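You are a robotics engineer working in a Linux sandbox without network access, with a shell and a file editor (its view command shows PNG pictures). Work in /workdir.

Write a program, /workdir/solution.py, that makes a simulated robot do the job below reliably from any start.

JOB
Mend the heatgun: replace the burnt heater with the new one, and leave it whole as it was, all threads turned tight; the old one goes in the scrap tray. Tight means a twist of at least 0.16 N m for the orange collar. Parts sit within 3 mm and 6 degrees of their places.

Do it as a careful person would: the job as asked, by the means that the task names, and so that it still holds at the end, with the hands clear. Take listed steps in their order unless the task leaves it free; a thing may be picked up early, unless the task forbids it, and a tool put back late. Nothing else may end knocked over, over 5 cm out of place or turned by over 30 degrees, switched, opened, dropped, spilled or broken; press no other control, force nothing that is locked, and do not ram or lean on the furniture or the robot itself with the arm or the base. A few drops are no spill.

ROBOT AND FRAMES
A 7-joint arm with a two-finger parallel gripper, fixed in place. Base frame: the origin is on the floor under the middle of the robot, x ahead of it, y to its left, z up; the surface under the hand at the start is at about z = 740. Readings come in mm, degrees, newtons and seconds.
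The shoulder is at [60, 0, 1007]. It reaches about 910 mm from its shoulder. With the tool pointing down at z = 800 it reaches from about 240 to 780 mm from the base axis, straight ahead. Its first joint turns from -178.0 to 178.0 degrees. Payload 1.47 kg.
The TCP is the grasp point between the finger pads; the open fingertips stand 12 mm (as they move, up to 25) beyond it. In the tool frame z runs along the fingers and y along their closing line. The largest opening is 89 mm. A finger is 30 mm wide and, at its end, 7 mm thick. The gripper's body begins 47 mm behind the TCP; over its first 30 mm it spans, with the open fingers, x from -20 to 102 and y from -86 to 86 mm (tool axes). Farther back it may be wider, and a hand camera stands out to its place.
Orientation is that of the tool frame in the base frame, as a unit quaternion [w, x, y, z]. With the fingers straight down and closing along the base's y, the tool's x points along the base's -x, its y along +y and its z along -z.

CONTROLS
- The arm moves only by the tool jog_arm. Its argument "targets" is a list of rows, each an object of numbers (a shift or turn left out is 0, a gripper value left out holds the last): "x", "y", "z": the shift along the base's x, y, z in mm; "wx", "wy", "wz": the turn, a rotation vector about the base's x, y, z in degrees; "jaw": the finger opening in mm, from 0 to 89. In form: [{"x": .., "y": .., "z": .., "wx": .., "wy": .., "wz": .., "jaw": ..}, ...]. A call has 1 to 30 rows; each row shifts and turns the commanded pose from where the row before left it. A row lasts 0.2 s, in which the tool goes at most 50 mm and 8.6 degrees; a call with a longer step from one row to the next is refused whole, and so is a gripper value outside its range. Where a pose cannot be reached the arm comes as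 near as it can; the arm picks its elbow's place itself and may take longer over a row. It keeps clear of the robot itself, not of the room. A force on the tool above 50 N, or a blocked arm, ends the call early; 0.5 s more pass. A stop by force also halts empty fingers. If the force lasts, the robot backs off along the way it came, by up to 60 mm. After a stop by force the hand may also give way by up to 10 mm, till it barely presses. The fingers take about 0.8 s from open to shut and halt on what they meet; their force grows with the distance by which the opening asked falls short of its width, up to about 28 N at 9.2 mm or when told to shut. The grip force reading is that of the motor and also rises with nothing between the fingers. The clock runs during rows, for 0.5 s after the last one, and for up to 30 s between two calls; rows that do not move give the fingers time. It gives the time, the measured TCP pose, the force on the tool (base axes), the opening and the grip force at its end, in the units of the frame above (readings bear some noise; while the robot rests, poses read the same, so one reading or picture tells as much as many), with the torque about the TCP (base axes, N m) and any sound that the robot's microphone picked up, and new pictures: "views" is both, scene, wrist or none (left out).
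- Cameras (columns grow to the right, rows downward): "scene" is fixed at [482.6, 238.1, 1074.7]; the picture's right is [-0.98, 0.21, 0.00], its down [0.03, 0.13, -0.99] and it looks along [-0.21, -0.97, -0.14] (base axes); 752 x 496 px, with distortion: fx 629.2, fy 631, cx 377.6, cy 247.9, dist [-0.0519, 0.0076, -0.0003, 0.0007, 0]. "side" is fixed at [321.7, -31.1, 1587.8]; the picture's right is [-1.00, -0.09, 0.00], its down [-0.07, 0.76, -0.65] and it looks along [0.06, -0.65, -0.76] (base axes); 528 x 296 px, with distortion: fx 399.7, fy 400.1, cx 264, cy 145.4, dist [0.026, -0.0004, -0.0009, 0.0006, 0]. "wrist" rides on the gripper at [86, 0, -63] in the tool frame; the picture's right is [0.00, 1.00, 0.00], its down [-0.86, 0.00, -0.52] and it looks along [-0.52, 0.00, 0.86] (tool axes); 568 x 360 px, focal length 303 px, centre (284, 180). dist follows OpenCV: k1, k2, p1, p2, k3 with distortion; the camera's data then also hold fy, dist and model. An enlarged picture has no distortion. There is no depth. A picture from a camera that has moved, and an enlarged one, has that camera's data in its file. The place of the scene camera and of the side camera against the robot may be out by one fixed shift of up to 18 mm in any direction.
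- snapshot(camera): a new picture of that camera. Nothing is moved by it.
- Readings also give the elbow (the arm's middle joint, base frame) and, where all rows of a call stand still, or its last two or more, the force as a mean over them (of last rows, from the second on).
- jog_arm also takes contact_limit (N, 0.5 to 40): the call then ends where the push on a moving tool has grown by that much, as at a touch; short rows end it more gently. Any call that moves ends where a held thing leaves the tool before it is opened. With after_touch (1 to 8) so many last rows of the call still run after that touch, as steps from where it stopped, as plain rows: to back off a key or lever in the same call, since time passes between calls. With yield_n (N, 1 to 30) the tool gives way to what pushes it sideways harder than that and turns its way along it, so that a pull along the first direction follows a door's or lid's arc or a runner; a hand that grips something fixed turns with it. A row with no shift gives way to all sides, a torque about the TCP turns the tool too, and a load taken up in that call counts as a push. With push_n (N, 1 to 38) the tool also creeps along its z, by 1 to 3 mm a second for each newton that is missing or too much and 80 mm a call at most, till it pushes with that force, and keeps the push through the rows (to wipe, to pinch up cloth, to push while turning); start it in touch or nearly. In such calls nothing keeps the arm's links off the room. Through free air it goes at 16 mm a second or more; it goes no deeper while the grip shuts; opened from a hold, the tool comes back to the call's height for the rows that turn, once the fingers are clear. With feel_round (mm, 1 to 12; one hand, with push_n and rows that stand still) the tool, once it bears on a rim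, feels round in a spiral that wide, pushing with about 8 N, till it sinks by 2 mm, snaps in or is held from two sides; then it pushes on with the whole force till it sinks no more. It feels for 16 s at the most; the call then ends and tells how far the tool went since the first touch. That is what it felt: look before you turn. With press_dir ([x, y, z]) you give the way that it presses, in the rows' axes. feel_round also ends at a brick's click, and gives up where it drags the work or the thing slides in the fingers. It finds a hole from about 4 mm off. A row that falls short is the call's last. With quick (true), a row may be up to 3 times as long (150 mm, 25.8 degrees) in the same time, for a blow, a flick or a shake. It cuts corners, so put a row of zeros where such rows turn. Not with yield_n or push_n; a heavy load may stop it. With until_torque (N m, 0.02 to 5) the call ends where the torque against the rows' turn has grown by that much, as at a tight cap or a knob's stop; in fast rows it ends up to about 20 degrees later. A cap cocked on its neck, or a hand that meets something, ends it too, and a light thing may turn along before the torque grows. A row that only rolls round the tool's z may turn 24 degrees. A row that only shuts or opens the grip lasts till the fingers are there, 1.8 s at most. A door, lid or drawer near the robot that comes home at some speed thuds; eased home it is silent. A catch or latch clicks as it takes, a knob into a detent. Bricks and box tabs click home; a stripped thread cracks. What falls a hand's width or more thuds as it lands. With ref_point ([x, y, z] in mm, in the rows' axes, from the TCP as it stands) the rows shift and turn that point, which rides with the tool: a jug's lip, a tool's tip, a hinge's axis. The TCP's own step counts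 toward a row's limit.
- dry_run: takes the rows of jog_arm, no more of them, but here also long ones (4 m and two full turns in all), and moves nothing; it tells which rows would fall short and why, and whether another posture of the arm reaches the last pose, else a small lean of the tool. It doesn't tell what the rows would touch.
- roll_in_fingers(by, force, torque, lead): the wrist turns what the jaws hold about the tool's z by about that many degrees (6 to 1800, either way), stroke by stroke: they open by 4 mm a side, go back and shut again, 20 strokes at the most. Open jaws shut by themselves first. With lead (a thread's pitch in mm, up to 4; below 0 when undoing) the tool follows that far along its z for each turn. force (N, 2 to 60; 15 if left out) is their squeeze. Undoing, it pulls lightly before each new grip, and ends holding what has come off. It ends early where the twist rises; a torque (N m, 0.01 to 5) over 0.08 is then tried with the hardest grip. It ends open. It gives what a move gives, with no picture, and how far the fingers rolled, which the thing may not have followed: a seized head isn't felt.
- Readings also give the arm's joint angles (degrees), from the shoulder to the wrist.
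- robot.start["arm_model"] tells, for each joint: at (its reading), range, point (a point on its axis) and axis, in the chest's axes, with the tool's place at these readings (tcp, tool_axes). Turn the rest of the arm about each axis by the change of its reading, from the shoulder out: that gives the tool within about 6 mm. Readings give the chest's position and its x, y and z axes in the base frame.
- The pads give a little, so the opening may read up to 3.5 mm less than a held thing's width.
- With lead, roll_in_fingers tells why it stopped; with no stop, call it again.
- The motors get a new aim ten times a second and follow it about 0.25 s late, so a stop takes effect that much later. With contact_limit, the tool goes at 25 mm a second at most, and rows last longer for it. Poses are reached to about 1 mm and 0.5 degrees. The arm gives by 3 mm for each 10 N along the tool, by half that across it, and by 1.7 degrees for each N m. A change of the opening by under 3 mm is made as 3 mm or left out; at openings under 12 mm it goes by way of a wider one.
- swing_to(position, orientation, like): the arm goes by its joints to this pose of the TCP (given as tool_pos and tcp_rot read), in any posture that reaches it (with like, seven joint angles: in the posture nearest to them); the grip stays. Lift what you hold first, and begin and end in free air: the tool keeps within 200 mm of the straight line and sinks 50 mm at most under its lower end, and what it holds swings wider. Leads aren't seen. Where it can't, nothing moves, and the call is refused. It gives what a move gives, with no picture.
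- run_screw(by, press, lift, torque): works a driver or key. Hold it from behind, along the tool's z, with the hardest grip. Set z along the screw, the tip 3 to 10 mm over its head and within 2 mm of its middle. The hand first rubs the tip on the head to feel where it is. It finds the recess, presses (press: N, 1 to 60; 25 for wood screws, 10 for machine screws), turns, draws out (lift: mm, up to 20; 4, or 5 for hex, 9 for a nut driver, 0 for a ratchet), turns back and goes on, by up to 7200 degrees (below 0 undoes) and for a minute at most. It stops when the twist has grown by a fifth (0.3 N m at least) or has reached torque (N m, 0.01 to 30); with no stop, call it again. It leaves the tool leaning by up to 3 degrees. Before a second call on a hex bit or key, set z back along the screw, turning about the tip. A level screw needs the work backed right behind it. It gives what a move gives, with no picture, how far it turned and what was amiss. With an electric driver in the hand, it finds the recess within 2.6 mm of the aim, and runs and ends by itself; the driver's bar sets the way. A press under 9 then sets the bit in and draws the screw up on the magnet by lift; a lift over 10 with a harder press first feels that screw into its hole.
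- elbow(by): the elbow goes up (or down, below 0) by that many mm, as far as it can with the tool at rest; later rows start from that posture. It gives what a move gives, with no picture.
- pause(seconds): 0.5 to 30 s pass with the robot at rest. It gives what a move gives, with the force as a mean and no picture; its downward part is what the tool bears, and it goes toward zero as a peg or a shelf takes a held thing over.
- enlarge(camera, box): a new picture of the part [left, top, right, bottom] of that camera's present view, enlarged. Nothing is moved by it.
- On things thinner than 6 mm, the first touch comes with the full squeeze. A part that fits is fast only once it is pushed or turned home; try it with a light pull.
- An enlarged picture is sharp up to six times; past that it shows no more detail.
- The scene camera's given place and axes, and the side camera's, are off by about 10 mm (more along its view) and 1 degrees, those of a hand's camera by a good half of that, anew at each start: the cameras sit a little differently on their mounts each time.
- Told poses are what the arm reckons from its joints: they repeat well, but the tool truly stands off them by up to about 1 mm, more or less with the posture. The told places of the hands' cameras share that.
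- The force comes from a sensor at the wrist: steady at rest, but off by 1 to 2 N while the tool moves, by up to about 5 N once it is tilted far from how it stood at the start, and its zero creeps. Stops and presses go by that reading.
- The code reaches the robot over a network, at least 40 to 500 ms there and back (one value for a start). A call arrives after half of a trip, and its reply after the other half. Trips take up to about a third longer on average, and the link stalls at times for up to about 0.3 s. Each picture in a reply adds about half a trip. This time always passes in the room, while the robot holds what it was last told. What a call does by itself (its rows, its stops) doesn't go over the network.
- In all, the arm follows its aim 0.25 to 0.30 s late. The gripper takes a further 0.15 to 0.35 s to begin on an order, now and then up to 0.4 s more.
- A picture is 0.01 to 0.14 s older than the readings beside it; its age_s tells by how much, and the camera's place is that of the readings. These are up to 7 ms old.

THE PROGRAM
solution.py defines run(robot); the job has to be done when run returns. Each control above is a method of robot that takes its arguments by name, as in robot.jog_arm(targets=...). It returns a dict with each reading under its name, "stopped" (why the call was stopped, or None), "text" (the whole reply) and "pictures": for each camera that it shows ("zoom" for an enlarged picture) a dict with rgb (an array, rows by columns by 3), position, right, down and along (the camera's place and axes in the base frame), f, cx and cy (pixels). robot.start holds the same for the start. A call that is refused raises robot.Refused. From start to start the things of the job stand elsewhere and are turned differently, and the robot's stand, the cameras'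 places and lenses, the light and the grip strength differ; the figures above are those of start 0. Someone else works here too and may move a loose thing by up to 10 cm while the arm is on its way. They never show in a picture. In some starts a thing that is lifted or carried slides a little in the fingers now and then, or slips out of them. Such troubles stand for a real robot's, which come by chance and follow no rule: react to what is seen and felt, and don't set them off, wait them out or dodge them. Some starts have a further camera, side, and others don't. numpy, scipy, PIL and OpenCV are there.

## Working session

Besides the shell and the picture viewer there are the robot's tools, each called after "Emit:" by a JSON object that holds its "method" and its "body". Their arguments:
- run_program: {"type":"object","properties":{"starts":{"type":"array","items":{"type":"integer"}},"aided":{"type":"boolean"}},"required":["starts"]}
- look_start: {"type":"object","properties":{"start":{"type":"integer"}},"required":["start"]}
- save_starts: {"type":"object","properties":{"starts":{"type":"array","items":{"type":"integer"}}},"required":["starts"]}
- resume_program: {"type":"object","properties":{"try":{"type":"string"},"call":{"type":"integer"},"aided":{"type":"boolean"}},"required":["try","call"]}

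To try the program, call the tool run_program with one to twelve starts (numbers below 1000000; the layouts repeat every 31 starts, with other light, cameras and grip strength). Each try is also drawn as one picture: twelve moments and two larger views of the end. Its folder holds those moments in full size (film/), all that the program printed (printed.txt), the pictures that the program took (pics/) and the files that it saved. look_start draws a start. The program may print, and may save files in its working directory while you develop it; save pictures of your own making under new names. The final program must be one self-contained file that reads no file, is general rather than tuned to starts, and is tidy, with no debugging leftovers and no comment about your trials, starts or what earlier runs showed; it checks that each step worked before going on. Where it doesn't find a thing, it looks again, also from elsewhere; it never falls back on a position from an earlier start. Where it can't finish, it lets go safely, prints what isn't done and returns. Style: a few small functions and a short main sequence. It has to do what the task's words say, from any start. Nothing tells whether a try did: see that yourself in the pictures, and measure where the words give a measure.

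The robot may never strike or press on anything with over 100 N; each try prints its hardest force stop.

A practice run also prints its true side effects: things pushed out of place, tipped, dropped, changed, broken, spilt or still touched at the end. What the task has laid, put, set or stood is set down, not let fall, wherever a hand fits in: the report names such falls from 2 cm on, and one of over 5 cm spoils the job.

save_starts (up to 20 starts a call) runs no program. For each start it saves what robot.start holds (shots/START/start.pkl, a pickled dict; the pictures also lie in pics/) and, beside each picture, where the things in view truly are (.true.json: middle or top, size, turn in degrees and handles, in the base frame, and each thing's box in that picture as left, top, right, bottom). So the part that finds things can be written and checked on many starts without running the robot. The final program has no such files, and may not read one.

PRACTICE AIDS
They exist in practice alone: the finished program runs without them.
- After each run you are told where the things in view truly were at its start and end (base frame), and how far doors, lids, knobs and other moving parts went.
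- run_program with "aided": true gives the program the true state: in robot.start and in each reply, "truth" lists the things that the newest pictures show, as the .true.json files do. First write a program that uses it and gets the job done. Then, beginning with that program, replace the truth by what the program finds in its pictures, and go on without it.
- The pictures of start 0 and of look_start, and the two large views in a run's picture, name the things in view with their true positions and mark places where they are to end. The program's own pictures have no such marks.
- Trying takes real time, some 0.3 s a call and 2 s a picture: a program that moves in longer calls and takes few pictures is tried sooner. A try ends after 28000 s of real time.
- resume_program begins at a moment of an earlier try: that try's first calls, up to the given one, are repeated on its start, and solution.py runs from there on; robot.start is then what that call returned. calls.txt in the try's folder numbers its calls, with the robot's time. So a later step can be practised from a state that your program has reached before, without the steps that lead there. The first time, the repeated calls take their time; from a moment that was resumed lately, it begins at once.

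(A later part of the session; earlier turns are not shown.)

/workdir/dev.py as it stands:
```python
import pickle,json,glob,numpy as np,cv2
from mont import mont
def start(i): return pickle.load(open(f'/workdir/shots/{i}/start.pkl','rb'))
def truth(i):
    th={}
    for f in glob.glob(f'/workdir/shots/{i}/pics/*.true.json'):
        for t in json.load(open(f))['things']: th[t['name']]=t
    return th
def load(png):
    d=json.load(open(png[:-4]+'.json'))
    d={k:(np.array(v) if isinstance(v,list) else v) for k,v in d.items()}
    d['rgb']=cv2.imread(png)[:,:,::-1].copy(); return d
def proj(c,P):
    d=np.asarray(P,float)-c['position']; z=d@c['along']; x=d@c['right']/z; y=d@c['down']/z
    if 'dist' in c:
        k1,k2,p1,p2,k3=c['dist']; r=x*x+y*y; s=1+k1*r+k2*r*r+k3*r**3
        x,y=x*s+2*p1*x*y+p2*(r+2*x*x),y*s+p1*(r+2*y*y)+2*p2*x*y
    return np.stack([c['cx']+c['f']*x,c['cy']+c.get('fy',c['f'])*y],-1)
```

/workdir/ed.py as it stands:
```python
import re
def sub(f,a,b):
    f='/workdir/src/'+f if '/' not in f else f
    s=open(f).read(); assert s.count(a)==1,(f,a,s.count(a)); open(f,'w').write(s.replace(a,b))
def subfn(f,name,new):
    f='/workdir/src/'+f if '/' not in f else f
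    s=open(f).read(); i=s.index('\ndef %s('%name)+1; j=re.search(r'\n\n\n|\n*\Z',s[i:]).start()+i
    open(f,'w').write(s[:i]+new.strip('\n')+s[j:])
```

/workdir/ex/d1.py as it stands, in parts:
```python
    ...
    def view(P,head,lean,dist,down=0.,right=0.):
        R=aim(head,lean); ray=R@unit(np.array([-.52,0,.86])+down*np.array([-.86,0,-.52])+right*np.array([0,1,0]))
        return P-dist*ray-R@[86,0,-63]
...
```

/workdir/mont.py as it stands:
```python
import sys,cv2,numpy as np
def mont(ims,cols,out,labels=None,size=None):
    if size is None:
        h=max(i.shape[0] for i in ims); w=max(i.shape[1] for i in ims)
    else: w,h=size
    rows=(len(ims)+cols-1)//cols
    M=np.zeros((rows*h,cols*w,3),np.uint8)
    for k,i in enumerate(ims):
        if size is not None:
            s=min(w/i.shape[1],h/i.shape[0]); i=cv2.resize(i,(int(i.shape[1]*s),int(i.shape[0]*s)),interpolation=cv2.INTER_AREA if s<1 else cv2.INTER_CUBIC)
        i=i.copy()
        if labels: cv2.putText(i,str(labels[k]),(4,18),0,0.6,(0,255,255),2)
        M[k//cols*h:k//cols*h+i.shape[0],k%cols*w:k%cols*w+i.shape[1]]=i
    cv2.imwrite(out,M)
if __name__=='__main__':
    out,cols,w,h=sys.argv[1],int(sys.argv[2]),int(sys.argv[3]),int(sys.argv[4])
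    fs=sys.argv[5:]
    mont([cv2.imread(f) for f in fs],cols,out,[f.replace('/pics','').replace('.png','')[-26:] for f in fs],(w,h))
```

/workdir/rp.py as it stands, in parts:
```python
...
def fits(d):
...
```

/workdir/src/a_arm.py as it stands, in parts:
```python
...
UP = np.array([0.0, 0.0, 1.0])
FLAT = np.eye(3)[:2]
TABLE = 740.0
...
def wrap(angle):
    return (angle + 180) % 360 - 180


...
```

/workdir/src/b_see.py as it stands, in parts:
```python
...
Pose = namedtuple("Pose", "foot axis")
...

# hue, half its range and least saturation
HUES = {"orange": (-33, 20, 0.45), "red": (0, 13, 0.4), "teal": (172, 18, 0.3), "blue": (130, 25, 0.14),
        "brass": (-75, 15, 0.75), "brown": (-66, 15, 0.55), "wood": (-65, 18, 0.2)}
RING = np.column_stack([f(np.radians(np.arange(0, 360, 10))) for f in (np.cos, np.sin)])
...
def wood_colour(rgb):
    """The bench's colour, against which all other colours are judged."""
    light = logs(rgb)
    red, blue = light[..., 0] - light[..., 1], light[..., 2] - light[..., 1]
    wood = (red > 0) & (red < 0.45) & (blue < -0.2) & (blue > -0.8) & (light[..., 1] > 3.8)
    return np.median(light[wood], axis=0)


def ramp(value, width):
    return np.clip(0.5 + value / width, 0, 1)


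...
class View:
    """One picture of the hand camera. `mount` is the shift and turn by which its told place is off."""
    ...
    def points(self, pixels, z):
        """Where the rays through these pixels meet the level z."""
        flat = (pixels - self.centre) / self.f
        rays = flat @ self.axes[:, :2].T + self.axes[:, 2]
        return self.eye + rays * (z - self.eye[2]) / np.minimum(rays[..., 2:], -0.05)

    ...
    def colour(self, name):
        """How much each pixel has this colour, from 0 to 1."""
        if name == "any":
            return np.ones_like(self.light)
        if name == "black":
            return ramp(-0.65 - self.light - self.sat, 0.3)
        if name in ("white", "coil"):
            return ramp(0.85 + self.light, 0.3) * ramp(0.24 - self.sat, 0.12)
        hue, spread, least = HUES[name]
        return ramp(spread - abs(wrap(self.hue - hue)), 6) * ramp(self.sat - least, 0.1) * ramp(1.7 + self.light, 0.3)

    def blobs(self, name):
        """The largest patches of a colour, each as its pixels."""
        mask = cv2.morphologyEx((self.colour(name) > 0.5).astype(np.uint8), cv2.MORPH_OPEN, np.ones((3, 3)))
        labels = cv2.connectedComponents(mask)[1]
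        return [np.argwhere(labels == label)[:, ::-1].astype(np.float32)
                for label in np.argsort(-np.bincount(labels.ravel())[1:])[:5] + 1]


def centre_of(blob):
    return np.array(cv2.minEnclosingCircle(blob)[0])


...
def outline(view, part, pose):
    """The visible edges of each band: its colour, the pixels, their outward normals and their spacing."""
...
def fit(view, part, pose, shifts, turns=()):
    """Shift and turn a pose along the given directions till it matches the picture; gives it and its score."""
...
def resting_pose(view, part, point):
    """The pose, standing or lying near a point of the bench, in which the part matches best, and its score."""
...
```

```bash
cd /workdir && for d in runs/02[6789]_*; do echo "$d strokes $(grep -c 'jaw<grip_collar' <(awk '/STEP unscrew/,/STEP take the/' $d/out.txt)) / $(grep -c 'jaw<grip_collar' <(awk '/STEP tighten/,0' $d/out.txt)) $(awk '/STEP unscrew/,/STEP take the/' $d/out.txt | grep '  state' | grep -o "'orange collar': ([^)]*)")"; done | awk '{printf "%s %s/%s %s | ", substr($1,6),$3,$5,$10}'
```

```text
026_start0 12/13 835.0], | 026_start7 13/13 835.0], | 026_start8 13/13 835.0], | 027_start1 13/13 835.0], | 027_start10 13/13 835.0], | 027_start11 13/13 835.0], | 027_start12 13/13 835.0], | 027_start2 13/13 835.0], | 027_start9 12/13 835.0], | 028_start13 13/13 835.0], | 028_start14 13/13 835.0], | 028_start15 12/13 835.0], | 028_start16 13/13 835.0], | 028_start17 13/13 835.0], | 028_start18 13/13 835.0], | 028_start19 12/13 835.0], | 028_start20 13/13 835.0], | 028_start21 12/13 835.0], | 028_start22 13/14 835.0], | 028_start23 13/13 835.0], | 028_start24 12/13 835.0], | 029_start25 13/0 835.0], | 029_start26 13/0 835.0], | 029_start27 13/13 835.0], | 029_start28 13/13 835.0], | 029_start29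 13/14 835.0], | 029_start3 12/13 835.0], | 029_start30 13/0 835.0], | 029_start4 12/13 835.0], | 029_start5 12/13 835.0], | 029_start6 12/13 835.0], | 
```

```bash
cd /workdir && cat > f.sh <<'EOF'
grep -v "  state" | sed 's/q\[[-0-9,]*\]//; s/  */ /g; s/STOP stopped in row/STOP/; s/: the force on the tool changed.*//; s/ Tz[-0-9.]*//; s/ axis\[.*//' | cut -c1-${W:-135}
EOF
awk '/INJECT/,0' runs/029_start25/out.txt | grep -v "outermost [a-z ]* s0.0" | sh f.sh | head -90
```

```text
INJECT ['rise', 'sleeve with', 0]
 #291 469s _drop<rise p[-53.3 647.7 852.5] F[-0.1 0. -0.4] w54.7 
 #292 472s _drop<rise p[-53.3 647.7 852.6] F[-0.2 0.1 -0.3] w24.9 
TROUBLE Trouble the part slipped out of the fingers
 #293 473s jaw<free_hand p[-53.3 647.7 852.6] F[-0.2 0.1 -0.3] w24.9 
 #294 475s jaw<open p[-53.3 647.7 852.5] F[-0.2 0. -0.3] w40.9 
 #295 477s rise<free_hand p[-53.6 647.6 922.1] F[ 0.3 0.1 -0.6] w40.9 
 #296 478s rise<free_hand p[ -54. 647.9 1015.3] F[-0.2 0. -0.5] w40.9 
 #297 480s swing<cross p[ -39.8 567.6 1122.7] F[ 0. 0.5 -0.6] w40.9 
 #298 480s travel<overlook p[ -39.7 567.6 1122.7] F[-0.1 0.2 -0.5] w40.9 
 fit049 #300 resting_pose sleeve with the spacer s0.00 foot[-37.4 739.4 740. ] moved[0. 0. 0.] turn0.0 ERR [-12.4 100.4 0. ] tilt 0.0/0
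 fit050 #301 resting_pose spacer s0.69 foot[-36. 754.5 740. ] moved[ 0.1 -0.1 0. ] turn0.0 ERR [-0. -0.5 0.5] tilt 0.0/0
STEP put the sleeve, the spacer and the barrel back call 301 t 480.4
 #302 483s swing<cross p[ 188.5 628.2 1016.2] F[-0.1 0. -0.3] w40.9 
 #303 485s travel<outermost p[190.1 627.9 962.8] F[-0.1 0.1 -0.3] w69.9 
 fit054 #304 outermost sleeve s0.17 foot[191.8 621.9 834. ] moved[ 2.1 -5.9 0. ] turn0.0 ERR [216.8 -17.1 94. ] tilt 0.0/0
 fit056 #304 outermost new heater s0.44 foot[190.1 628. 818. ] moved[0.4 0.2 0. ] turn0.0 ERR [ 0.1 -0. -0.5] tilt 0.0/0
 outermost ('new heater', array([ 0.4, 0.2, -10. ]))
 #305 487s rise<travel p[ 189.9 627.9 1015.5] F[ 0. -0.1 -0.4] w69.9 
 #306 488s rise<travel p[ 189.8 627.9 1015.2] F[-0.2 0.1 -0.4] w69.9 
 #307 490s swing<cross p[ 304. 567.4 1038.5] F[-0.3 0.2 -0.5] w69.9 
 #308 490s travel<overlook p[ 303.9 567.5 1038.7] F[-0.3 0.3 -0.3] w69.9 
 fit057 #310 resting_pose sleeve s0.04 foot[502.6 699.2 755. ] moved[ 6.6 -3.5 0. ] turn0.0 ERR [540.2 81.8 -10. ] tilt 90.0/0
 fit058 #311 resting_pose sleeve s0.36 foot[146.8 635.5 740. ] moved[-7.2 0.8 0. ] turn0.0 ERR [171.8 -3.5 0. ] tilt 0.0/0
 #312 493s swing<cross p[ 146.5 635.3 1014.8] F[-0.2 0.1 -0.3] w69.9 
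 #313 496s travel<pick_up p[146.4 636.9 838.4] F[-1.5 -0.3 4.1] w73.9 HEARD pop 
 fit059 #314 look_again sleeve s0.16 foot[140.4 623. 740. ] moved[ -6.5 -12.5 0. ] turn0.0 ERR [165.4 -16. 0. ] tilt 0.0/0
TROUBLE Trouble the sleeve is not where it was
 #315 498s jaw<open p[145.9 637.7 839.6] F[-1.1 1. 1.3] w88.7 
 #316 500s rise<free_hand p[146.6 635.7 905.4] F[-0.1 0.2 -0.4] w88.3 
 #317 502s rise<free_hand p[ 146.6 635.5 1014.3] F[-0.1 0.2 -0.6] w88.3 
STEP put the sleeve, the spacer and the barrel back call 317 t 501.6
 #318 503s travel<outermost p[ 189.8 627.6 1014.8] F[-0.2 0.1 -0.2] w88.3 
 #319 504s travel<outermost p[189.6 627.8 963.2] F[-0.2 0.2 -0.1] w70.5 
 fit065 #320 outermost new heater s0.18 foot[173.3 643.5 818. ] moved[-16.4 15.7 0. ] turn0.0 ERR [-24.7 -67.5 102.5] tilt 0.0/96
 outermost None
 #321 505s travel<outermost p[189.6 627.8 963.2] F[-0.1 0.3 -0.2] w70.5 
 fit071 #322 outermost new heater s0.18 foot[173.3 643.5 818. ] moved[-16.4 15.7 0. ] turn0.0 ERR [-24.7 -67.5 102.5] tilt 0.0/96
 outermost None
 #323 507s travel<outermost p[189.5 627.8 963.1] F[-0.2 0.2 -0.1] w70.5 
 fit076 #324 outermost burnt heater s0.10 foot[184.2 622.5 818. ] moved[-5.5 -5.3 0. ] turn0.0 ERR [-316.8 -66.5 98.5] tilt 0.0/96
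 fit077 #324 outermost new heater s0.18 foot[173.2 643.5 818. ] moved[-16.5 15.7 0. ] turn0.0 ERR [-24.8 -67.5 102.5] tilt 0.0/96
 outermost None
 #325 508s travel<outermost p[189.6 627.8 963.1] F[-0.2 0.3 -0.1] w70.5 
 fit083 #326 outermost new heater s0.18 foot[173.2 643.5 818. ] moved[-16.5 15.7 0. ] turn0.0 ERR [-24.8 -67.5 102.5] tilt 0.0/96
 outermost None
 #327 510s travel<outermost p[189.6 627.8 963.1] F[-0.2 0.3 -0.2] w70.5 
 fit089 #328 outermost new heater s0.18 foot[173.3 643.6 818. ] moved[-16.4 15.8 0. ] turn0.0 ERR [-24.7 -67.4 102.5] tilt 0.0/96
 outermost None
 #329 511s travel<outermost p[189.5 627.8 963.2] F[-0.1 0.3 -0.2] w70.5 
 fit095 #330 outermost new heater s0.18 foot[173.2 643.4 818. ] moved[-16.5 15.6 0. ] turn0.0 ERR [-24.8 -67.6 102.5] tilt 0.0/96
 outermost None
TROUBLE Trouble the parts do not sit on the gun as they should
 #331 513s jaw<open p[189.5 627.8 963.2] F[-0.2 0.3 -0.2] w86.5 
 #332 515s rise<free_hand p[ 189.7 627.7 1014.9] F[-0.3 0.3 -0.5] w86.5 
 #333 516s rise<free_hand p[ 189.6 627.8 1014.7] F[-0.4 0.3 -0.4] w86.5 
STEP put the sleeve, the spacer and the barrel back call 333 t 515.6
 #334 517s travel<outermost p[189.4 628.1 962.6] F[-0.1 0.2 -0.1] w70.5 
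 fit101 #335 outermost new heater s0.18 foot[173.2 644.1 818. ] moved[-16.5 16.3 0. ] turn0.0 ERR [-24.8 -66.9 102.5] tilt 0.0/96
 outermost None
 #336 518s travel<outermost p[189.4 628.1 962.8] F[ 0. 0.2 -0.2] w70.5 
 fit107 #337 outermost new heater s0.18 foot[173.3 644.1 818. ] moved[-16.4 16.3 0. ] turn0.0 ERR [-24.7 -66.9 102.5] tilt 0.0/96
 outermost None
 #338 520s travel<outermost p[189.4 628.1 962.7] F[ 0.1 0.1 -0.2] w70.5 
 fit113 #339 outermost new heater s0.18 foot[173.3 644. 818. ] moved[-16.4 16.2 0. ] turn0.0 ERR [-24.7 -67. 102.5] tilt 0.0/96
 outermost None
 #340 521s travel<outermost p[189.4 628.1 962.7] F[ 0. 0.1 -0.2] w70.5 
 fit119 #341 outermost new heater s0.18 foot[173.3 644.1 818. ] moved[-16.4 16.3 0. ] turn0.0 ERR [-24.7 -66.9 102.5] tilt 0.0/96
 outermost None
 #342 523s travel<outermost p[189.4 628.1 962.7] F[ 0. 0.1 -0.1] w70.5 
 fit125 #343 outermost new heater s0.18 foot[173.3 644. 818. ] moved[-16.4 16.2 0. ] turn0.0 ERR [-24.7 -67. 102.5] tilt 0.0/96
 outermost None
 #344 524s travel<outermost p[189.4 628.1 962.7] F[ 0. 0.2 -0.2] w70.5 
 fit131 #345 outermost new heater s0.19 foot[173.3 644. 818. ] moved[-16.4 16.2 0. ] turn0.0 ERR [-24.7 -67. 102.5] tilt 0.0/96
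 outermost None
TROUBLE Trouble the parts do not sit on the gun as they should
 #346 526s jaw<open p[189.4 628.1 962.7] F[ 0.1 0.2 -0.2] w86.5 
 #347 528s rise<free_hand p[ 189.4 627.7 1015.2] F[-0.1 0.3 -0.5] w86.5 
 #348 529s rise<free_hand p[ 189.4 627.8 1015. ] F[ 0. 0.3 -0.4] w86.5 
STEP put the sleeve, the spacer and the barrel back call 348 t 528.6
 #349 530s travel<outermost p[189.5 628. 963.5] F[-0.1 0.2 -0.2] w70.5 
 fit136 #350 outermost burnt heater s0.10 foot[190.4 620.5 818. ] moved[ 0.7 -7.3 0. ] turn0.0 ERR [-310.6 -68.5 98.5] tilt 0.0/96
 fit137 #350 outermost new heater s0.18 foot[173. 643.6 818. ] moved[-16.7 15.8 0. ] turn0.0 ERR [-25. -67.4 102.5] tilt 0.0/96
 outermost None
 #351 531s travel<outermost p[189.4 628.1 963.4] F[-0.2 0.2 -0.3] w70.5 
 fit142 #352 outermost burnt heater s0.10 foot[193.1 620.6 818. ] moved[ 3.4 -7.2 0. ] turn0.0 ERR [-307.9 -68.4 98.5] tilt 0.0/96
 fit143 #352 outermost new heater s0.18 foot[173.1 643.4 818. ] moved[-16.6 15.6 0. ] turn0.0 ERR [-24.9 -67.6 102.5] tilt 0.0/96
 outermost None
 #353 533s travel<outermost p[189.4 628.1 963.4] F[-0.3 0.3 -0.3] w70.5 
 fit149 #354 outermost new heater s0.18 foot[173.1 643.7 818. ] moved[-16.6 15.9 0. ] turn0.0 ERR [-24.9 -67.3 102.5] tilt 0.0/96
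```

```bash
cd /workdir && awk '/INJECT/,0' runs/029_start26/out.txt | grep -v "outermost [a-z ]* s0.0" | grep "fit.*sleeve s\|spacer s0.[1-9]\|TROUBLE\|STOP stopped in row [0-9]*: [^t]\|STOP.*limit\|HEARD\|choose" | grep -v "outermost\|lower<\|press<" | sh f.sh | head -50; ls runs/029_start25/pics/*wrist.png | tail -2;  ls runs/029_start26/pics/*wrist.png | tr '\n' ' '
```

```text
 #149 271s _drop<travel p[ 11.6 496.9 1014.9] F[ 0.4 0.3 -0.2] w56.0 HEARD thud 
TROUBLE Trouble the part slipped out of the fingers
 fit014 #156 resting_pose sleeve with the spacer s0.27 foot[ 33.8 519.6 740. ] moved[3.2 1.8 0. ] turn0.0 ERR [20.8 22.6 0. ] tilt 0.0/
 #169 299s pull_old_heater<scrap_old_heater p[ 89.9 627.8 875.2] F[ 0.1 -0.1 -0.1] w22.1 HEARD pop 
 choose 100 ('-6.2', array([339.3, 529.3, 778.9]), 'head 0 lean 60', (38.1, Pose(foot=array([355. , 559.5, 750.5]), axis=array([-0.4, -
 choose 384 ('1.4', array([287.3, 695.8, 769.7]), 'head -52 lean 10', (40, 22))
 choose 13 ('0.0', array([ 84.4, 435.7, 769.9]), 'head 0 lean 10', (38.1, Pose(foot=array([ 82.2, 395.5, 757. ]), axis=array([ 0.1, 1. 
 choose 2 ('0.0', array([ 89.2, 441.6, 771.6]), 'head 3 lean -28', (40, 22))
 choose 7 ('0.0', array([ 88.7, 608.4, 872.3]), 'head 0 lean 68', (38.1, Pose(foot=array([ 89.6, 627.7, 828. ]), axis=array([0., 0., 1.
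 fit048 #291 resting_pose sleeve with the spacer s0.27 foot[ 36.2 521.1 740. ] moved[3.6 2. 0. ] turn0.0 ERR [23.2 24.1 0. ] tilt 0.0/0
 fit049 #295 resting_pose sleeve with the spacer s0.21 foot[ 40.3 525.2 740. ] moved[2.8 1.5 0. ] turn0.0 ERR [27.3 28.2 0. ] tilt 0.0/
 fit054 #318 resting_pose sleeve with the spacer s0.21 foot[ 42.2 517.6 740. ] moved[3.9 1.7 0. ] turn0.0 ERR [29.2 20.6 0. ] tilt 0.0/
 fit056 #326 resting_pose sleeve with the spacer s0.15 foot[ 16.1 511. 740. ] moved[-6.6 -3.9 0. ] turn0.0 ERR [ 3.1 14. 0. ] tilt 0.0/
TROUBLE Trouble the sleeve with the spacer was not found
 fit063 #336 resting_pose sleeve s0.04 foot[334.5 536.7 755. ] moved[ 5. -7.5 0. ] turn0.9
 fit064 #337 resting_pose sleeve s0.04 foot[347. 531.4 755. ] moved[ 3.9 -2. 0. ] turn0.1
 fit065 #338 resting_pose sleeve s0.42 foot[ 40.6 631.8 740. ] moved[-4.2 -0.1 0. ] turn0.0
TROUBLE Trouble the arm did not get where it was sent
TROUBLE Trouble the arm did not get where it was sent
 fit072 #354 resting_pose sleeve s0.32 foot[111.6 632.7 740. ] moved[1.9 1.1 0. ] turn0.0 ERR [ 98.6 135.7 0. ] tilt 0.0/0
 fit073 #355 resting_pose sleeve s0.25 foot[ 14.5 499.3 740. ] moved[ 4.1 11.3 0. ] turn0.0 ERR [1.5 2.3 0. ] tilt 0.0/0
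 fit074 #356 resting_pose sleeve s0.04 foot[345.1 534.5 755. ] moved[ 3.4 -5.5 0. ] turn0.7 ERR [351.1 53.8 -10. ] tilt 90.0/0
 fit075 #357 resting_pose sleeve s0.04 foot[345.3 534.5 755. ] moved[ 3.6 -5.6 0. ] turn0.5 ERR [351.3 53.7 -10. ] tilt 90.0/0
 fit076 #361 resting_pose sleeve s0.18 foot[ 94.6 635.3 740. ] moved[2.6 2.1 0. ] turn0.0 ERR [ 81.6 138.3 0. ] tilt 0.0/0
 fit077 #362 resting_pose sleeve s0.14 foot[ 8.5 480. 755. ] moved[1. 0.4 0. ] turn0.3 ERR [ -4.3 8. -10. ] tilt 90.0/0
 fit078 #363 resting_pose sleeve s0.13 foot[ 46.9 484.6 755. ] moved[-0.5 -1.3 0. ] turn1.0 ERR [ 9.2 -8.5 -10. ] tilt 90.0/0
 fit079 #364 resting_pose sleeve s0.04 foot[345.4 534.3 755. ] moved[ 3.7 -3.1 0. ] turn0.1 ERR [348.5 56.5 -10. ] tilt 90.0/0
 fit080 #365 resting_pose sleeve s0.04 foot[346. 534.9 755. ] moved[ 4.3 -2.5 0. ] turn0.3 ERR [349. 57.1 -10. ] tilt 90.0/0
 fit081 #369 resting_pose sleeve s0.25 foot[ 31.2 650.8 740. ] moved[-9.5 4.7 0. ] turn0.0 ERR [ 18.2 153.8 0. ] tilt 0.0/0
 fit082 #370 resting_pose sleeve s0.22 foot[ 16.4 497.1 740. ] moved[0.9 0. 0. ] turn0.0 ERR [3.4 0.1 0. ] tilt 0.0/0
 fit083 #371 resting_pose sleeve s0.21 foot[ 16.1 497.4 740. ] moved[0.5 1.1 0. ] turn0.0 ERR [3.1 0.4 0. ] tilt 0.0/0
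 fit084 #372 resting_pose sleeve s0.04 foot[335.5 535.9 755. ] moved[ 4.9 -6.3 0. ] turn1.6 ERR [341.2 55.5 -10. ] tilt 90.0/0
 fit085 #373 resting_pose sleeve s0.13 foot[356.1 565.7 740. ] moved[4. 9.4 0. ] turn0.0 ERR [343.1 68.7 0. ] tilt 0.0/0
 fit086 #377 resting_pose sleeve s0.14 foot[ 25.9 486.5 755. ] moved[1.5 1.7 0. ] turn2.0 ERR [ -5.7 6.2 -10. ] tilt 90.0/0
 fit087 #378 resting_pose sleeve s0.15 foot[ 27.2 486.6 755. ] moved[1.8 2.5 0. ] turn0.5 ERR [ -4.8 5.9 -10. ] tilt 90.0/0
 fit088 #379 resting_pose sleeve s0.16 foot[336.3 563.5 755. ] moved[ 3.8 14. 0. ] turn13.2 ERR [347.3 73.7 -10. ] tilt 90.0/0
 fit089 #383 resting_pose sleeve s0.28 foot[ 92.1 601.2 740. ] moved[-0.8 -2.9 0. ] turn0.0
 fit090 #384 resting_pose sleeve s0.03 foot[348.2 528.6 755. ] moved[ 4.9 -4.6 0. ] turn0.6
 fit091 #385 resting_pose sleeve s0.03 foot[349. 528.8 755. ] moved[ 5.7 -4.4 0. ] turn0.2
 fit092 #389 resting_pose sleeve s0.43 foot[ 9.3 620. 755. ] moved[-16.5 -3.6 0. ] turn12.3
 choose 2 ('1.0', array([-20.5, 632.2, 771. ]), 'head 60 lean -22', (48.5, 30.5))
 fit093 #392 look_again sleeve s0.00 foot[ 9.3 620. 755. ] moved[0. 0. 0.] turn0.0 ERR [-26.8 132.5 -10. ] tilt 90.0/0
TROUBLE Trouble the sleeve is not where it was
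 fit100 #404 resting_pose sleeve s0.12 foot[ 30.7 467.2 755. ] moved[4. 4.2 0. ] turn7.1 ERR [ 2.6 -9.9 -10. ] tilt 90.0/0
 fit101 #405 resting_pose sleeve s0.29 foot[133.4 633.5 740. ] moved[ 0.7 -0. 0. ] turn0.0 ERR [120.4 136.5 0. ] tilt 0.0/0
 #407 570s travel<pick_up p[130.8 637.6 853.8] F[1.8 0.3 4.6] w74.4 STOP 8: the force on the tool passed its limit at 84 N (the reading
TROUBLE Trouble the arm did not get where it was sent
runs/029_start25/pics/342_wrist.png
runs/029_start25/pics/353_wrist.png
runs/029_start26/pics/000_wrist.png runs/029_start26/pics/004_wrist.png runs/029_start26/pics/028_wrist.png runs/029_start26/pics/032_wrist.png runs/029_start26/pics/035_wrist.png runs/029_start26/pics/189_wrist.png runs/029_start26/pics/214_wrist.png runs/029_start26/pics/217_wrist.png runs/029_start26/pics/220_wrist.png runs/029_start26/pics/225_wrist.png runs/029_start26/pics/234_wrist.png runs/029_start26/pics/237_wrist.png runs/029_start26/pics/247_wrist.png runs/029_start26/pics/270_wrist.png runs/029_start26/pics/333_wrist.png runs/029_start26/pics/337_wrist.png runs/029_start26/pics/341_wrist.png runs/029_start26/pics/345_wrist.png runs/029_start26/pics/350_wrist.png runs/029_start26/pics/354_wrist.png runs/029_start26/pics/357_wrist.png runs/029_start26/pics/361_wrist.png runs/029_start26/pics/365_wrist.png runs/029_start26/pics/369_wrist.png runs/029_start26/pics/380_wrist.png runs/029_start26/pics/398_wrist.png runs/029_start26/pics/406_wrist.png runs/029_start26/pics/414_wrist.png runs/029_start26/pics/422_wrist.png runs/029_start26/pics/428_wrist.png runs/029_start26/pics/434_wrist.png runs/029_start26/pics/450_wrist.png 
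```

```bash
cd /workdir && a=runs/029_start25; b=runs/029_start26; python3 mont.py v/m1.png 4 426 270 $a/fit049.jpg $a/fit058.jpg $b/fit014.jpg $b/fit065.jpg $b/fit072.jpg $b/fit073.jpg $b/fit077.jpg $b/fit082.jpg $b/fit086.jpg $b/fit092.jpg $a/pics/342_wrist.png runs/029_start30/film/$(ls runs/029_start30/film | tail -1)
```

```text
(no output)
```

View /workdir/v/m1.png

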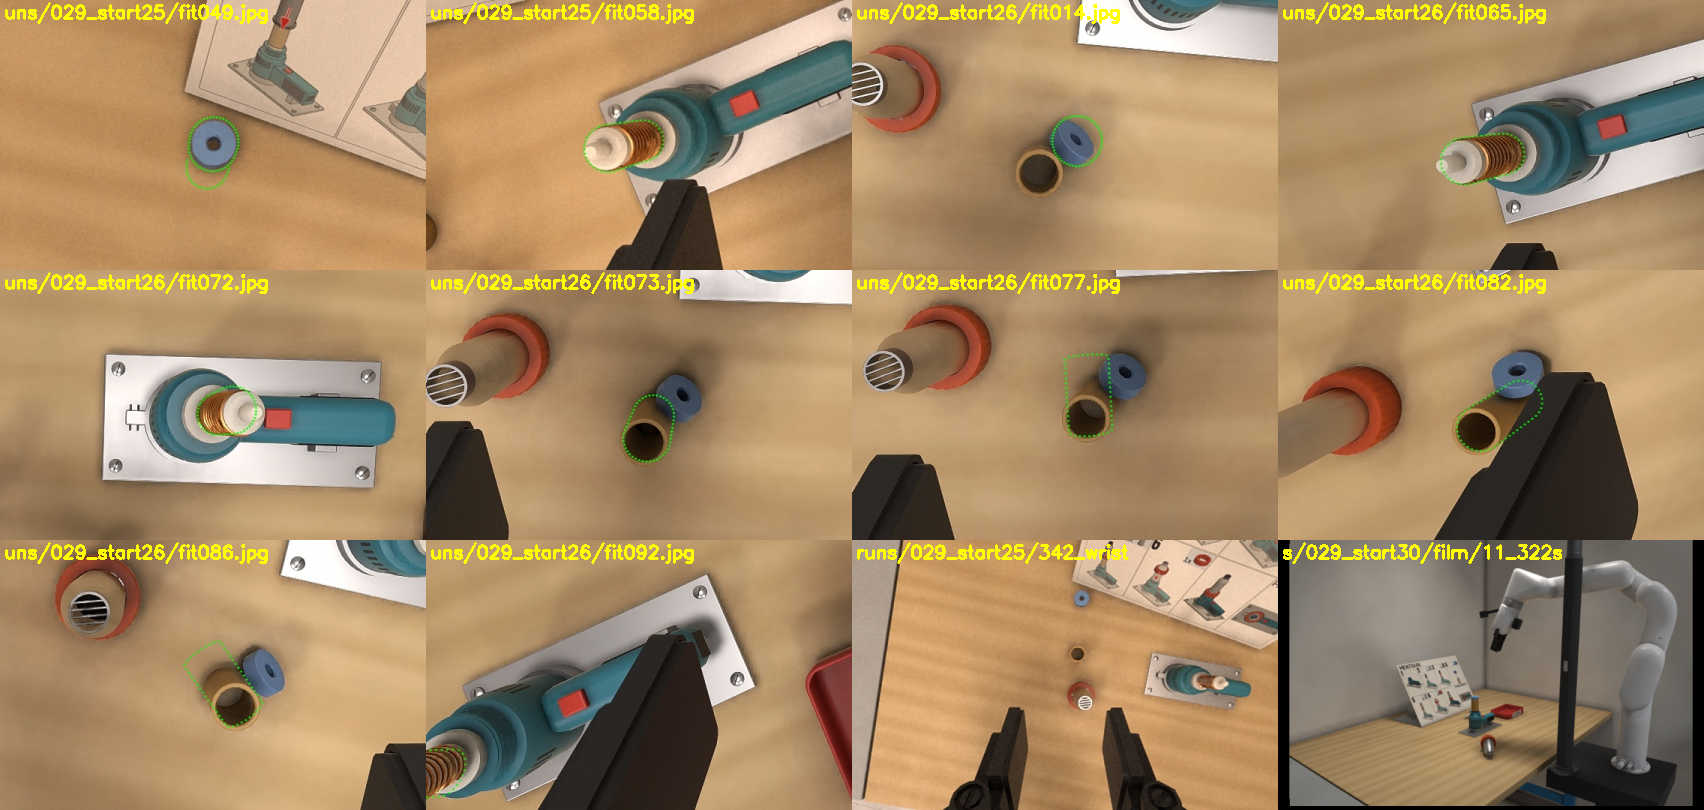

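```bash
cd /workdir && cat > t18.py <<'EOF'
from rp import *
ims=[]
def panel(v):
    g=lambda a:cv2.cvtColor(np.clip(a*255,0,255).astype(np.uint8),cv2.COLOR_GRAY2BGR)
    return np.hstack([cv2.resize(i,(426,270)) for i in (v.picture['rgb'][:,:,::-1],g(v.sat),g((v.light+2.5)/3),g(v.colour('brown')))])
for f in fits('runs/029_start26'):
    if f['no'] in ('014','073','082'): ims.append(panel(f['view']()))
d='runs/029_start25'; wood=wood_colour(load(sorted(glob.glob(d+'/pics/*_wrist.png'))[1])['rgb'])
ims.append(panel(View(load(d+'/pics/342_wrist.png'),wood,np.zeros(6))))
cv2.imwrite('v/m1.png',np.vstack(ims))
EOF
python3 t18.py
```

```text
(no output)
```

View /workdir/v/m1.png

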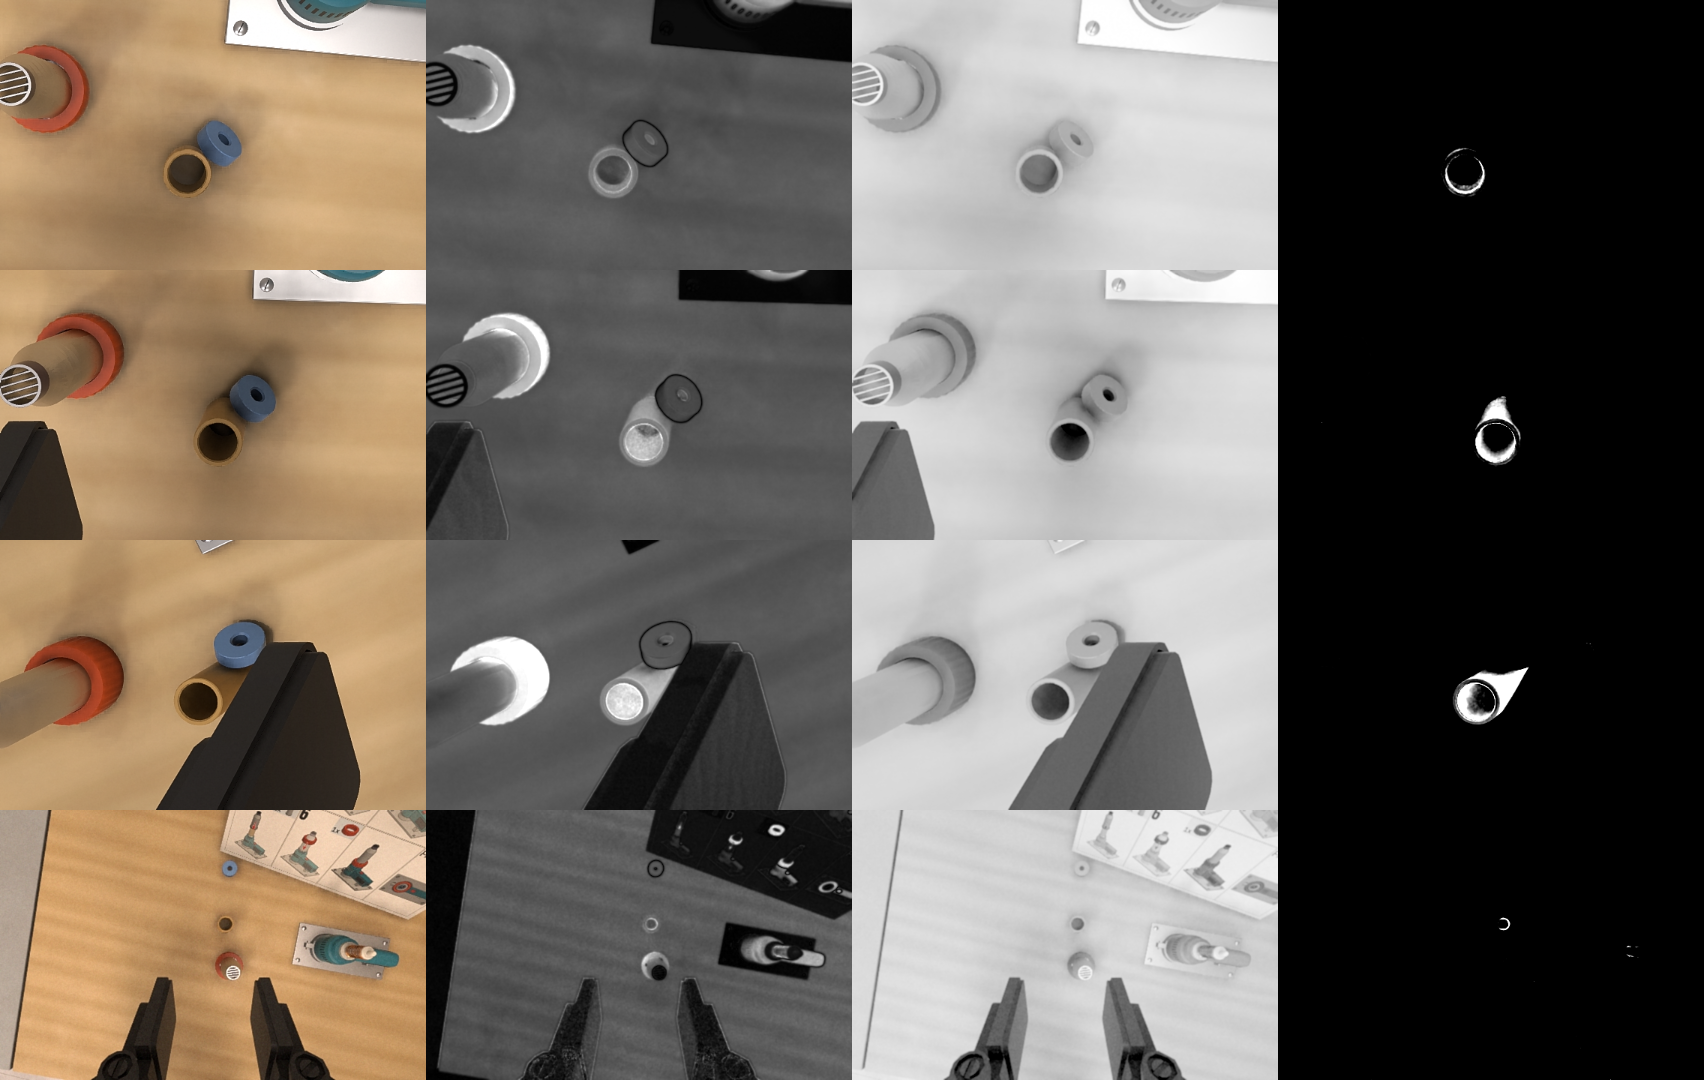

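```bash
cd /workdir && python3 - <<'EOF'
import sys; sys.path.insert(0,'/workdir')
from ed import *
sub('b_see.py','''# hue, half its range and least saturation
HUES = {"orange": (-33, 20, 0.45), "red": (0, 13, 0.4), "teal": (172, 18, 0.3), "blue": (130, 25, 0.14),
        "brass": (-75, 15, 0.75), "brown": (-66, 15, 0.55), "wood": (-65, 18, 0.2)}''','''# hue, half its range and least saturation
HUES = {"orange": (-33, 20, 0.45), "red": (0, 13, 0.4), "teal": (172, 18, 0.3), "blue": (130, 25, 0.14),
        "brass": (-75, 15, 0.75), "brown": (-66, 15, 0.45), "wood": (-65, 18, 0.2)}''')
sub('b_see.py','''        return ramp(spread - abs(wrap(self.hue - hue)), 6) * ramp(self.sat - least, 0.1) * ramp(1.7 + self.light, 0.3)
''','''        lit = 1 if name == "brown" else ramp(1.7 + self.light, 0.3)
        return ramp(spread - abs(wrap(self.hue - hue)), 6) * ramp(self.sat - least, 0.1) * lit
''')
EOF
cat > t19.py <<'EOF'
from rp import *
# wood saturation over all wide views
for d in sorted(glob.glob('runs/02[89]_*')):
    fs=sorted(f for f in glob.glob(d+'/pics/*_wrist.png') if '/000_' not in f); wood=wood_colour(load(fs[0])['rgb']); o=[]
    for f in fs[1:8]:
        v=View(load(f),wood,np.zeros(6)); w=v.colour('wood')>.5
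        o.append((np.percentile(v.sat[w],[50,99]),max([len(b) for b in v.blobs('brown')]+[0])))
    print(d[5:],np.max([a for a,b in o],axis=0),[b for a,b in o],end=' | ')
EOF
python3 t19.py; cat > t17.py <<'EOF'
from rp import *
def draw(view,part,pose):
    im=view.picture['rgb'][:,:,::-1].copy()
    if pose:
      for c,p,n,s in outline(view,part,pose):
        for q in p[::2]: cv2.circle(im,(int(round(q[0]*16)),int(round(q[1]*16))),12,(0,255,0),-1,cv2.LINE_AA,4)
    return im
files=[]
for a in sys.argv[1:]:
    d,no,*pn=a.split('/'); d=glob.glob('runs/'+d)[0]
    for f in fits(d):
        if f['no']==no:
            v=f['view'](); part=globals()[pn[0]] if pn else f['part']
            if f['by']=='resting_pose':
                rs=[resting_pose(v,part,v.points(centre_of(b),TABLE+25)) for b in v.blobs(part.bands[0][3])]; pose,s=max(rs+[(None,0)],key=lambda r:r[1])
            else: pose,s=fit(v,part,Pose(f['start'],UP),FLAT)
            n='v/r_%s_%s_%.2f.jpg'%(d[-7:],no,s); cv2.imwrite(n,draw(v,part,pose)); files.append(n); print(a,'%.2f'%s,pose)
os.system('python3 mont.py v/m1.png 4 426 270 '+' '.join(files))
EOF
echo; python3 t17.py 029_start26/014/SLEEVE 029_start26/073 029_start26/077 029_start26/082 029_start26/086 029_start26/014/SPACER 029_start26/014 029_start26/100
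```

```text
028_start13 [0.37 0.41] [61, 66, 140, 201, 289, 0, 203] | 028_start14 [0.36 0.4 ] [87, 0, 160, 155, 209, 0, 150] | 028_start15 [0.38 0.42] [67, 0, 161, 666, 19, 607, 550] | 028_start16 [0.37 0.41] [107, 0, 165, 869, 571, 893, 883] | 028_start17 [0.36 0.41] [30, 0, 66, 89, 338, 100, 105] | 028_start18 [0.37 0.4 ] [24, 75, 86, 61, 9, 57, 46] | 028_start19 [0.37 0.41] [116, 139, 161, 209, 0, 213, 213] | 028_start20 [0.36 0.41] [27, 0, 132, 203, 9, 217, 214] | 028_start21 [0.38 0.42] [31, 72, 83, 483, 420, 211, 169] | 028_start22 [0.37 0.41] [91, 27, 37, 82, 100, 0, 103] | 028_start23 [0.37 0.42] [85, 0, 194, 631, 317, 644, 640] | 028_start24 [0.37 0.41] [50, 20, 95, 147, 0, 147, 151] | 029_start25 [0.39 0.44] [89, 46, 105, 42, 15, 75, 83] | 029_start26 [0.36 0.41] [109, 0, 156, 203, 1047, 142, 566] | 029_start27 [0.36 0.4 ] [45, 47, 0, 48, 0, 0, 82] | 029_start28 [0.37 0.4 ] [68, 112, 0, 93, 81, 286, 12] | 029_start29 [0.36 0.42] [76, 0, 108, 759, 411, 801, 110] | 029_start3 [0.37 0.41] [32, 0, 127, 52, 9, 347, 413] | 029_start30 [0.35 0.4 ] [21, 0, 66, 137] | 029_start4 [0.38 0.42] [54, 0, 118, 415, 426, 101, 266] | 029_start5 [0.35 0.41] [0, 0, 21, 0, 0, 0, 17] | 029_start6 [0.37 0.42] [52, 11, 90, 590, 0, 598, 587] | 
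029_start26/014/SLEEVE 0.38 Pose(foot=array([ 10.82, 496.78, 740.  ]), axis=array([0., 0., 1.]))
029_start26/073 0.36 Pose(foot=array([ 13.75, 499.88, 740.  ]), axis=array([0., 0., 1.]))
029_start26/077 0.35 Pose(foot=array([ 14.28, 499.73, 740.  ]), axis=array([0., 0., 1.]))
029_start26/082 0.34 Pose(foot=array([-12.01, 488.78, 755.  ]), axis=array([0.85, 0.52, 0.  ]))
029_start26/086 0.39 Pose(foot=array([ 10.87, 497.47, 740.  ]), axis=array([0., 0., 1.]))
029_start26/014/SPACER 0.41 Pose(foot=array([ 34.24, 517.4 , 740.  ]), axis=array([0., 0., 1.]))
029_start26/014 0.27 Pose(foot=array([ 33.75, 519.8 , 740.  ]), axis=array([0., 0., 1.]))
029_start26/100 0.34 Pose(foot=array([ 11.11, 497.62, 740.  ]), axis=array([0., 0., 1.]))
```

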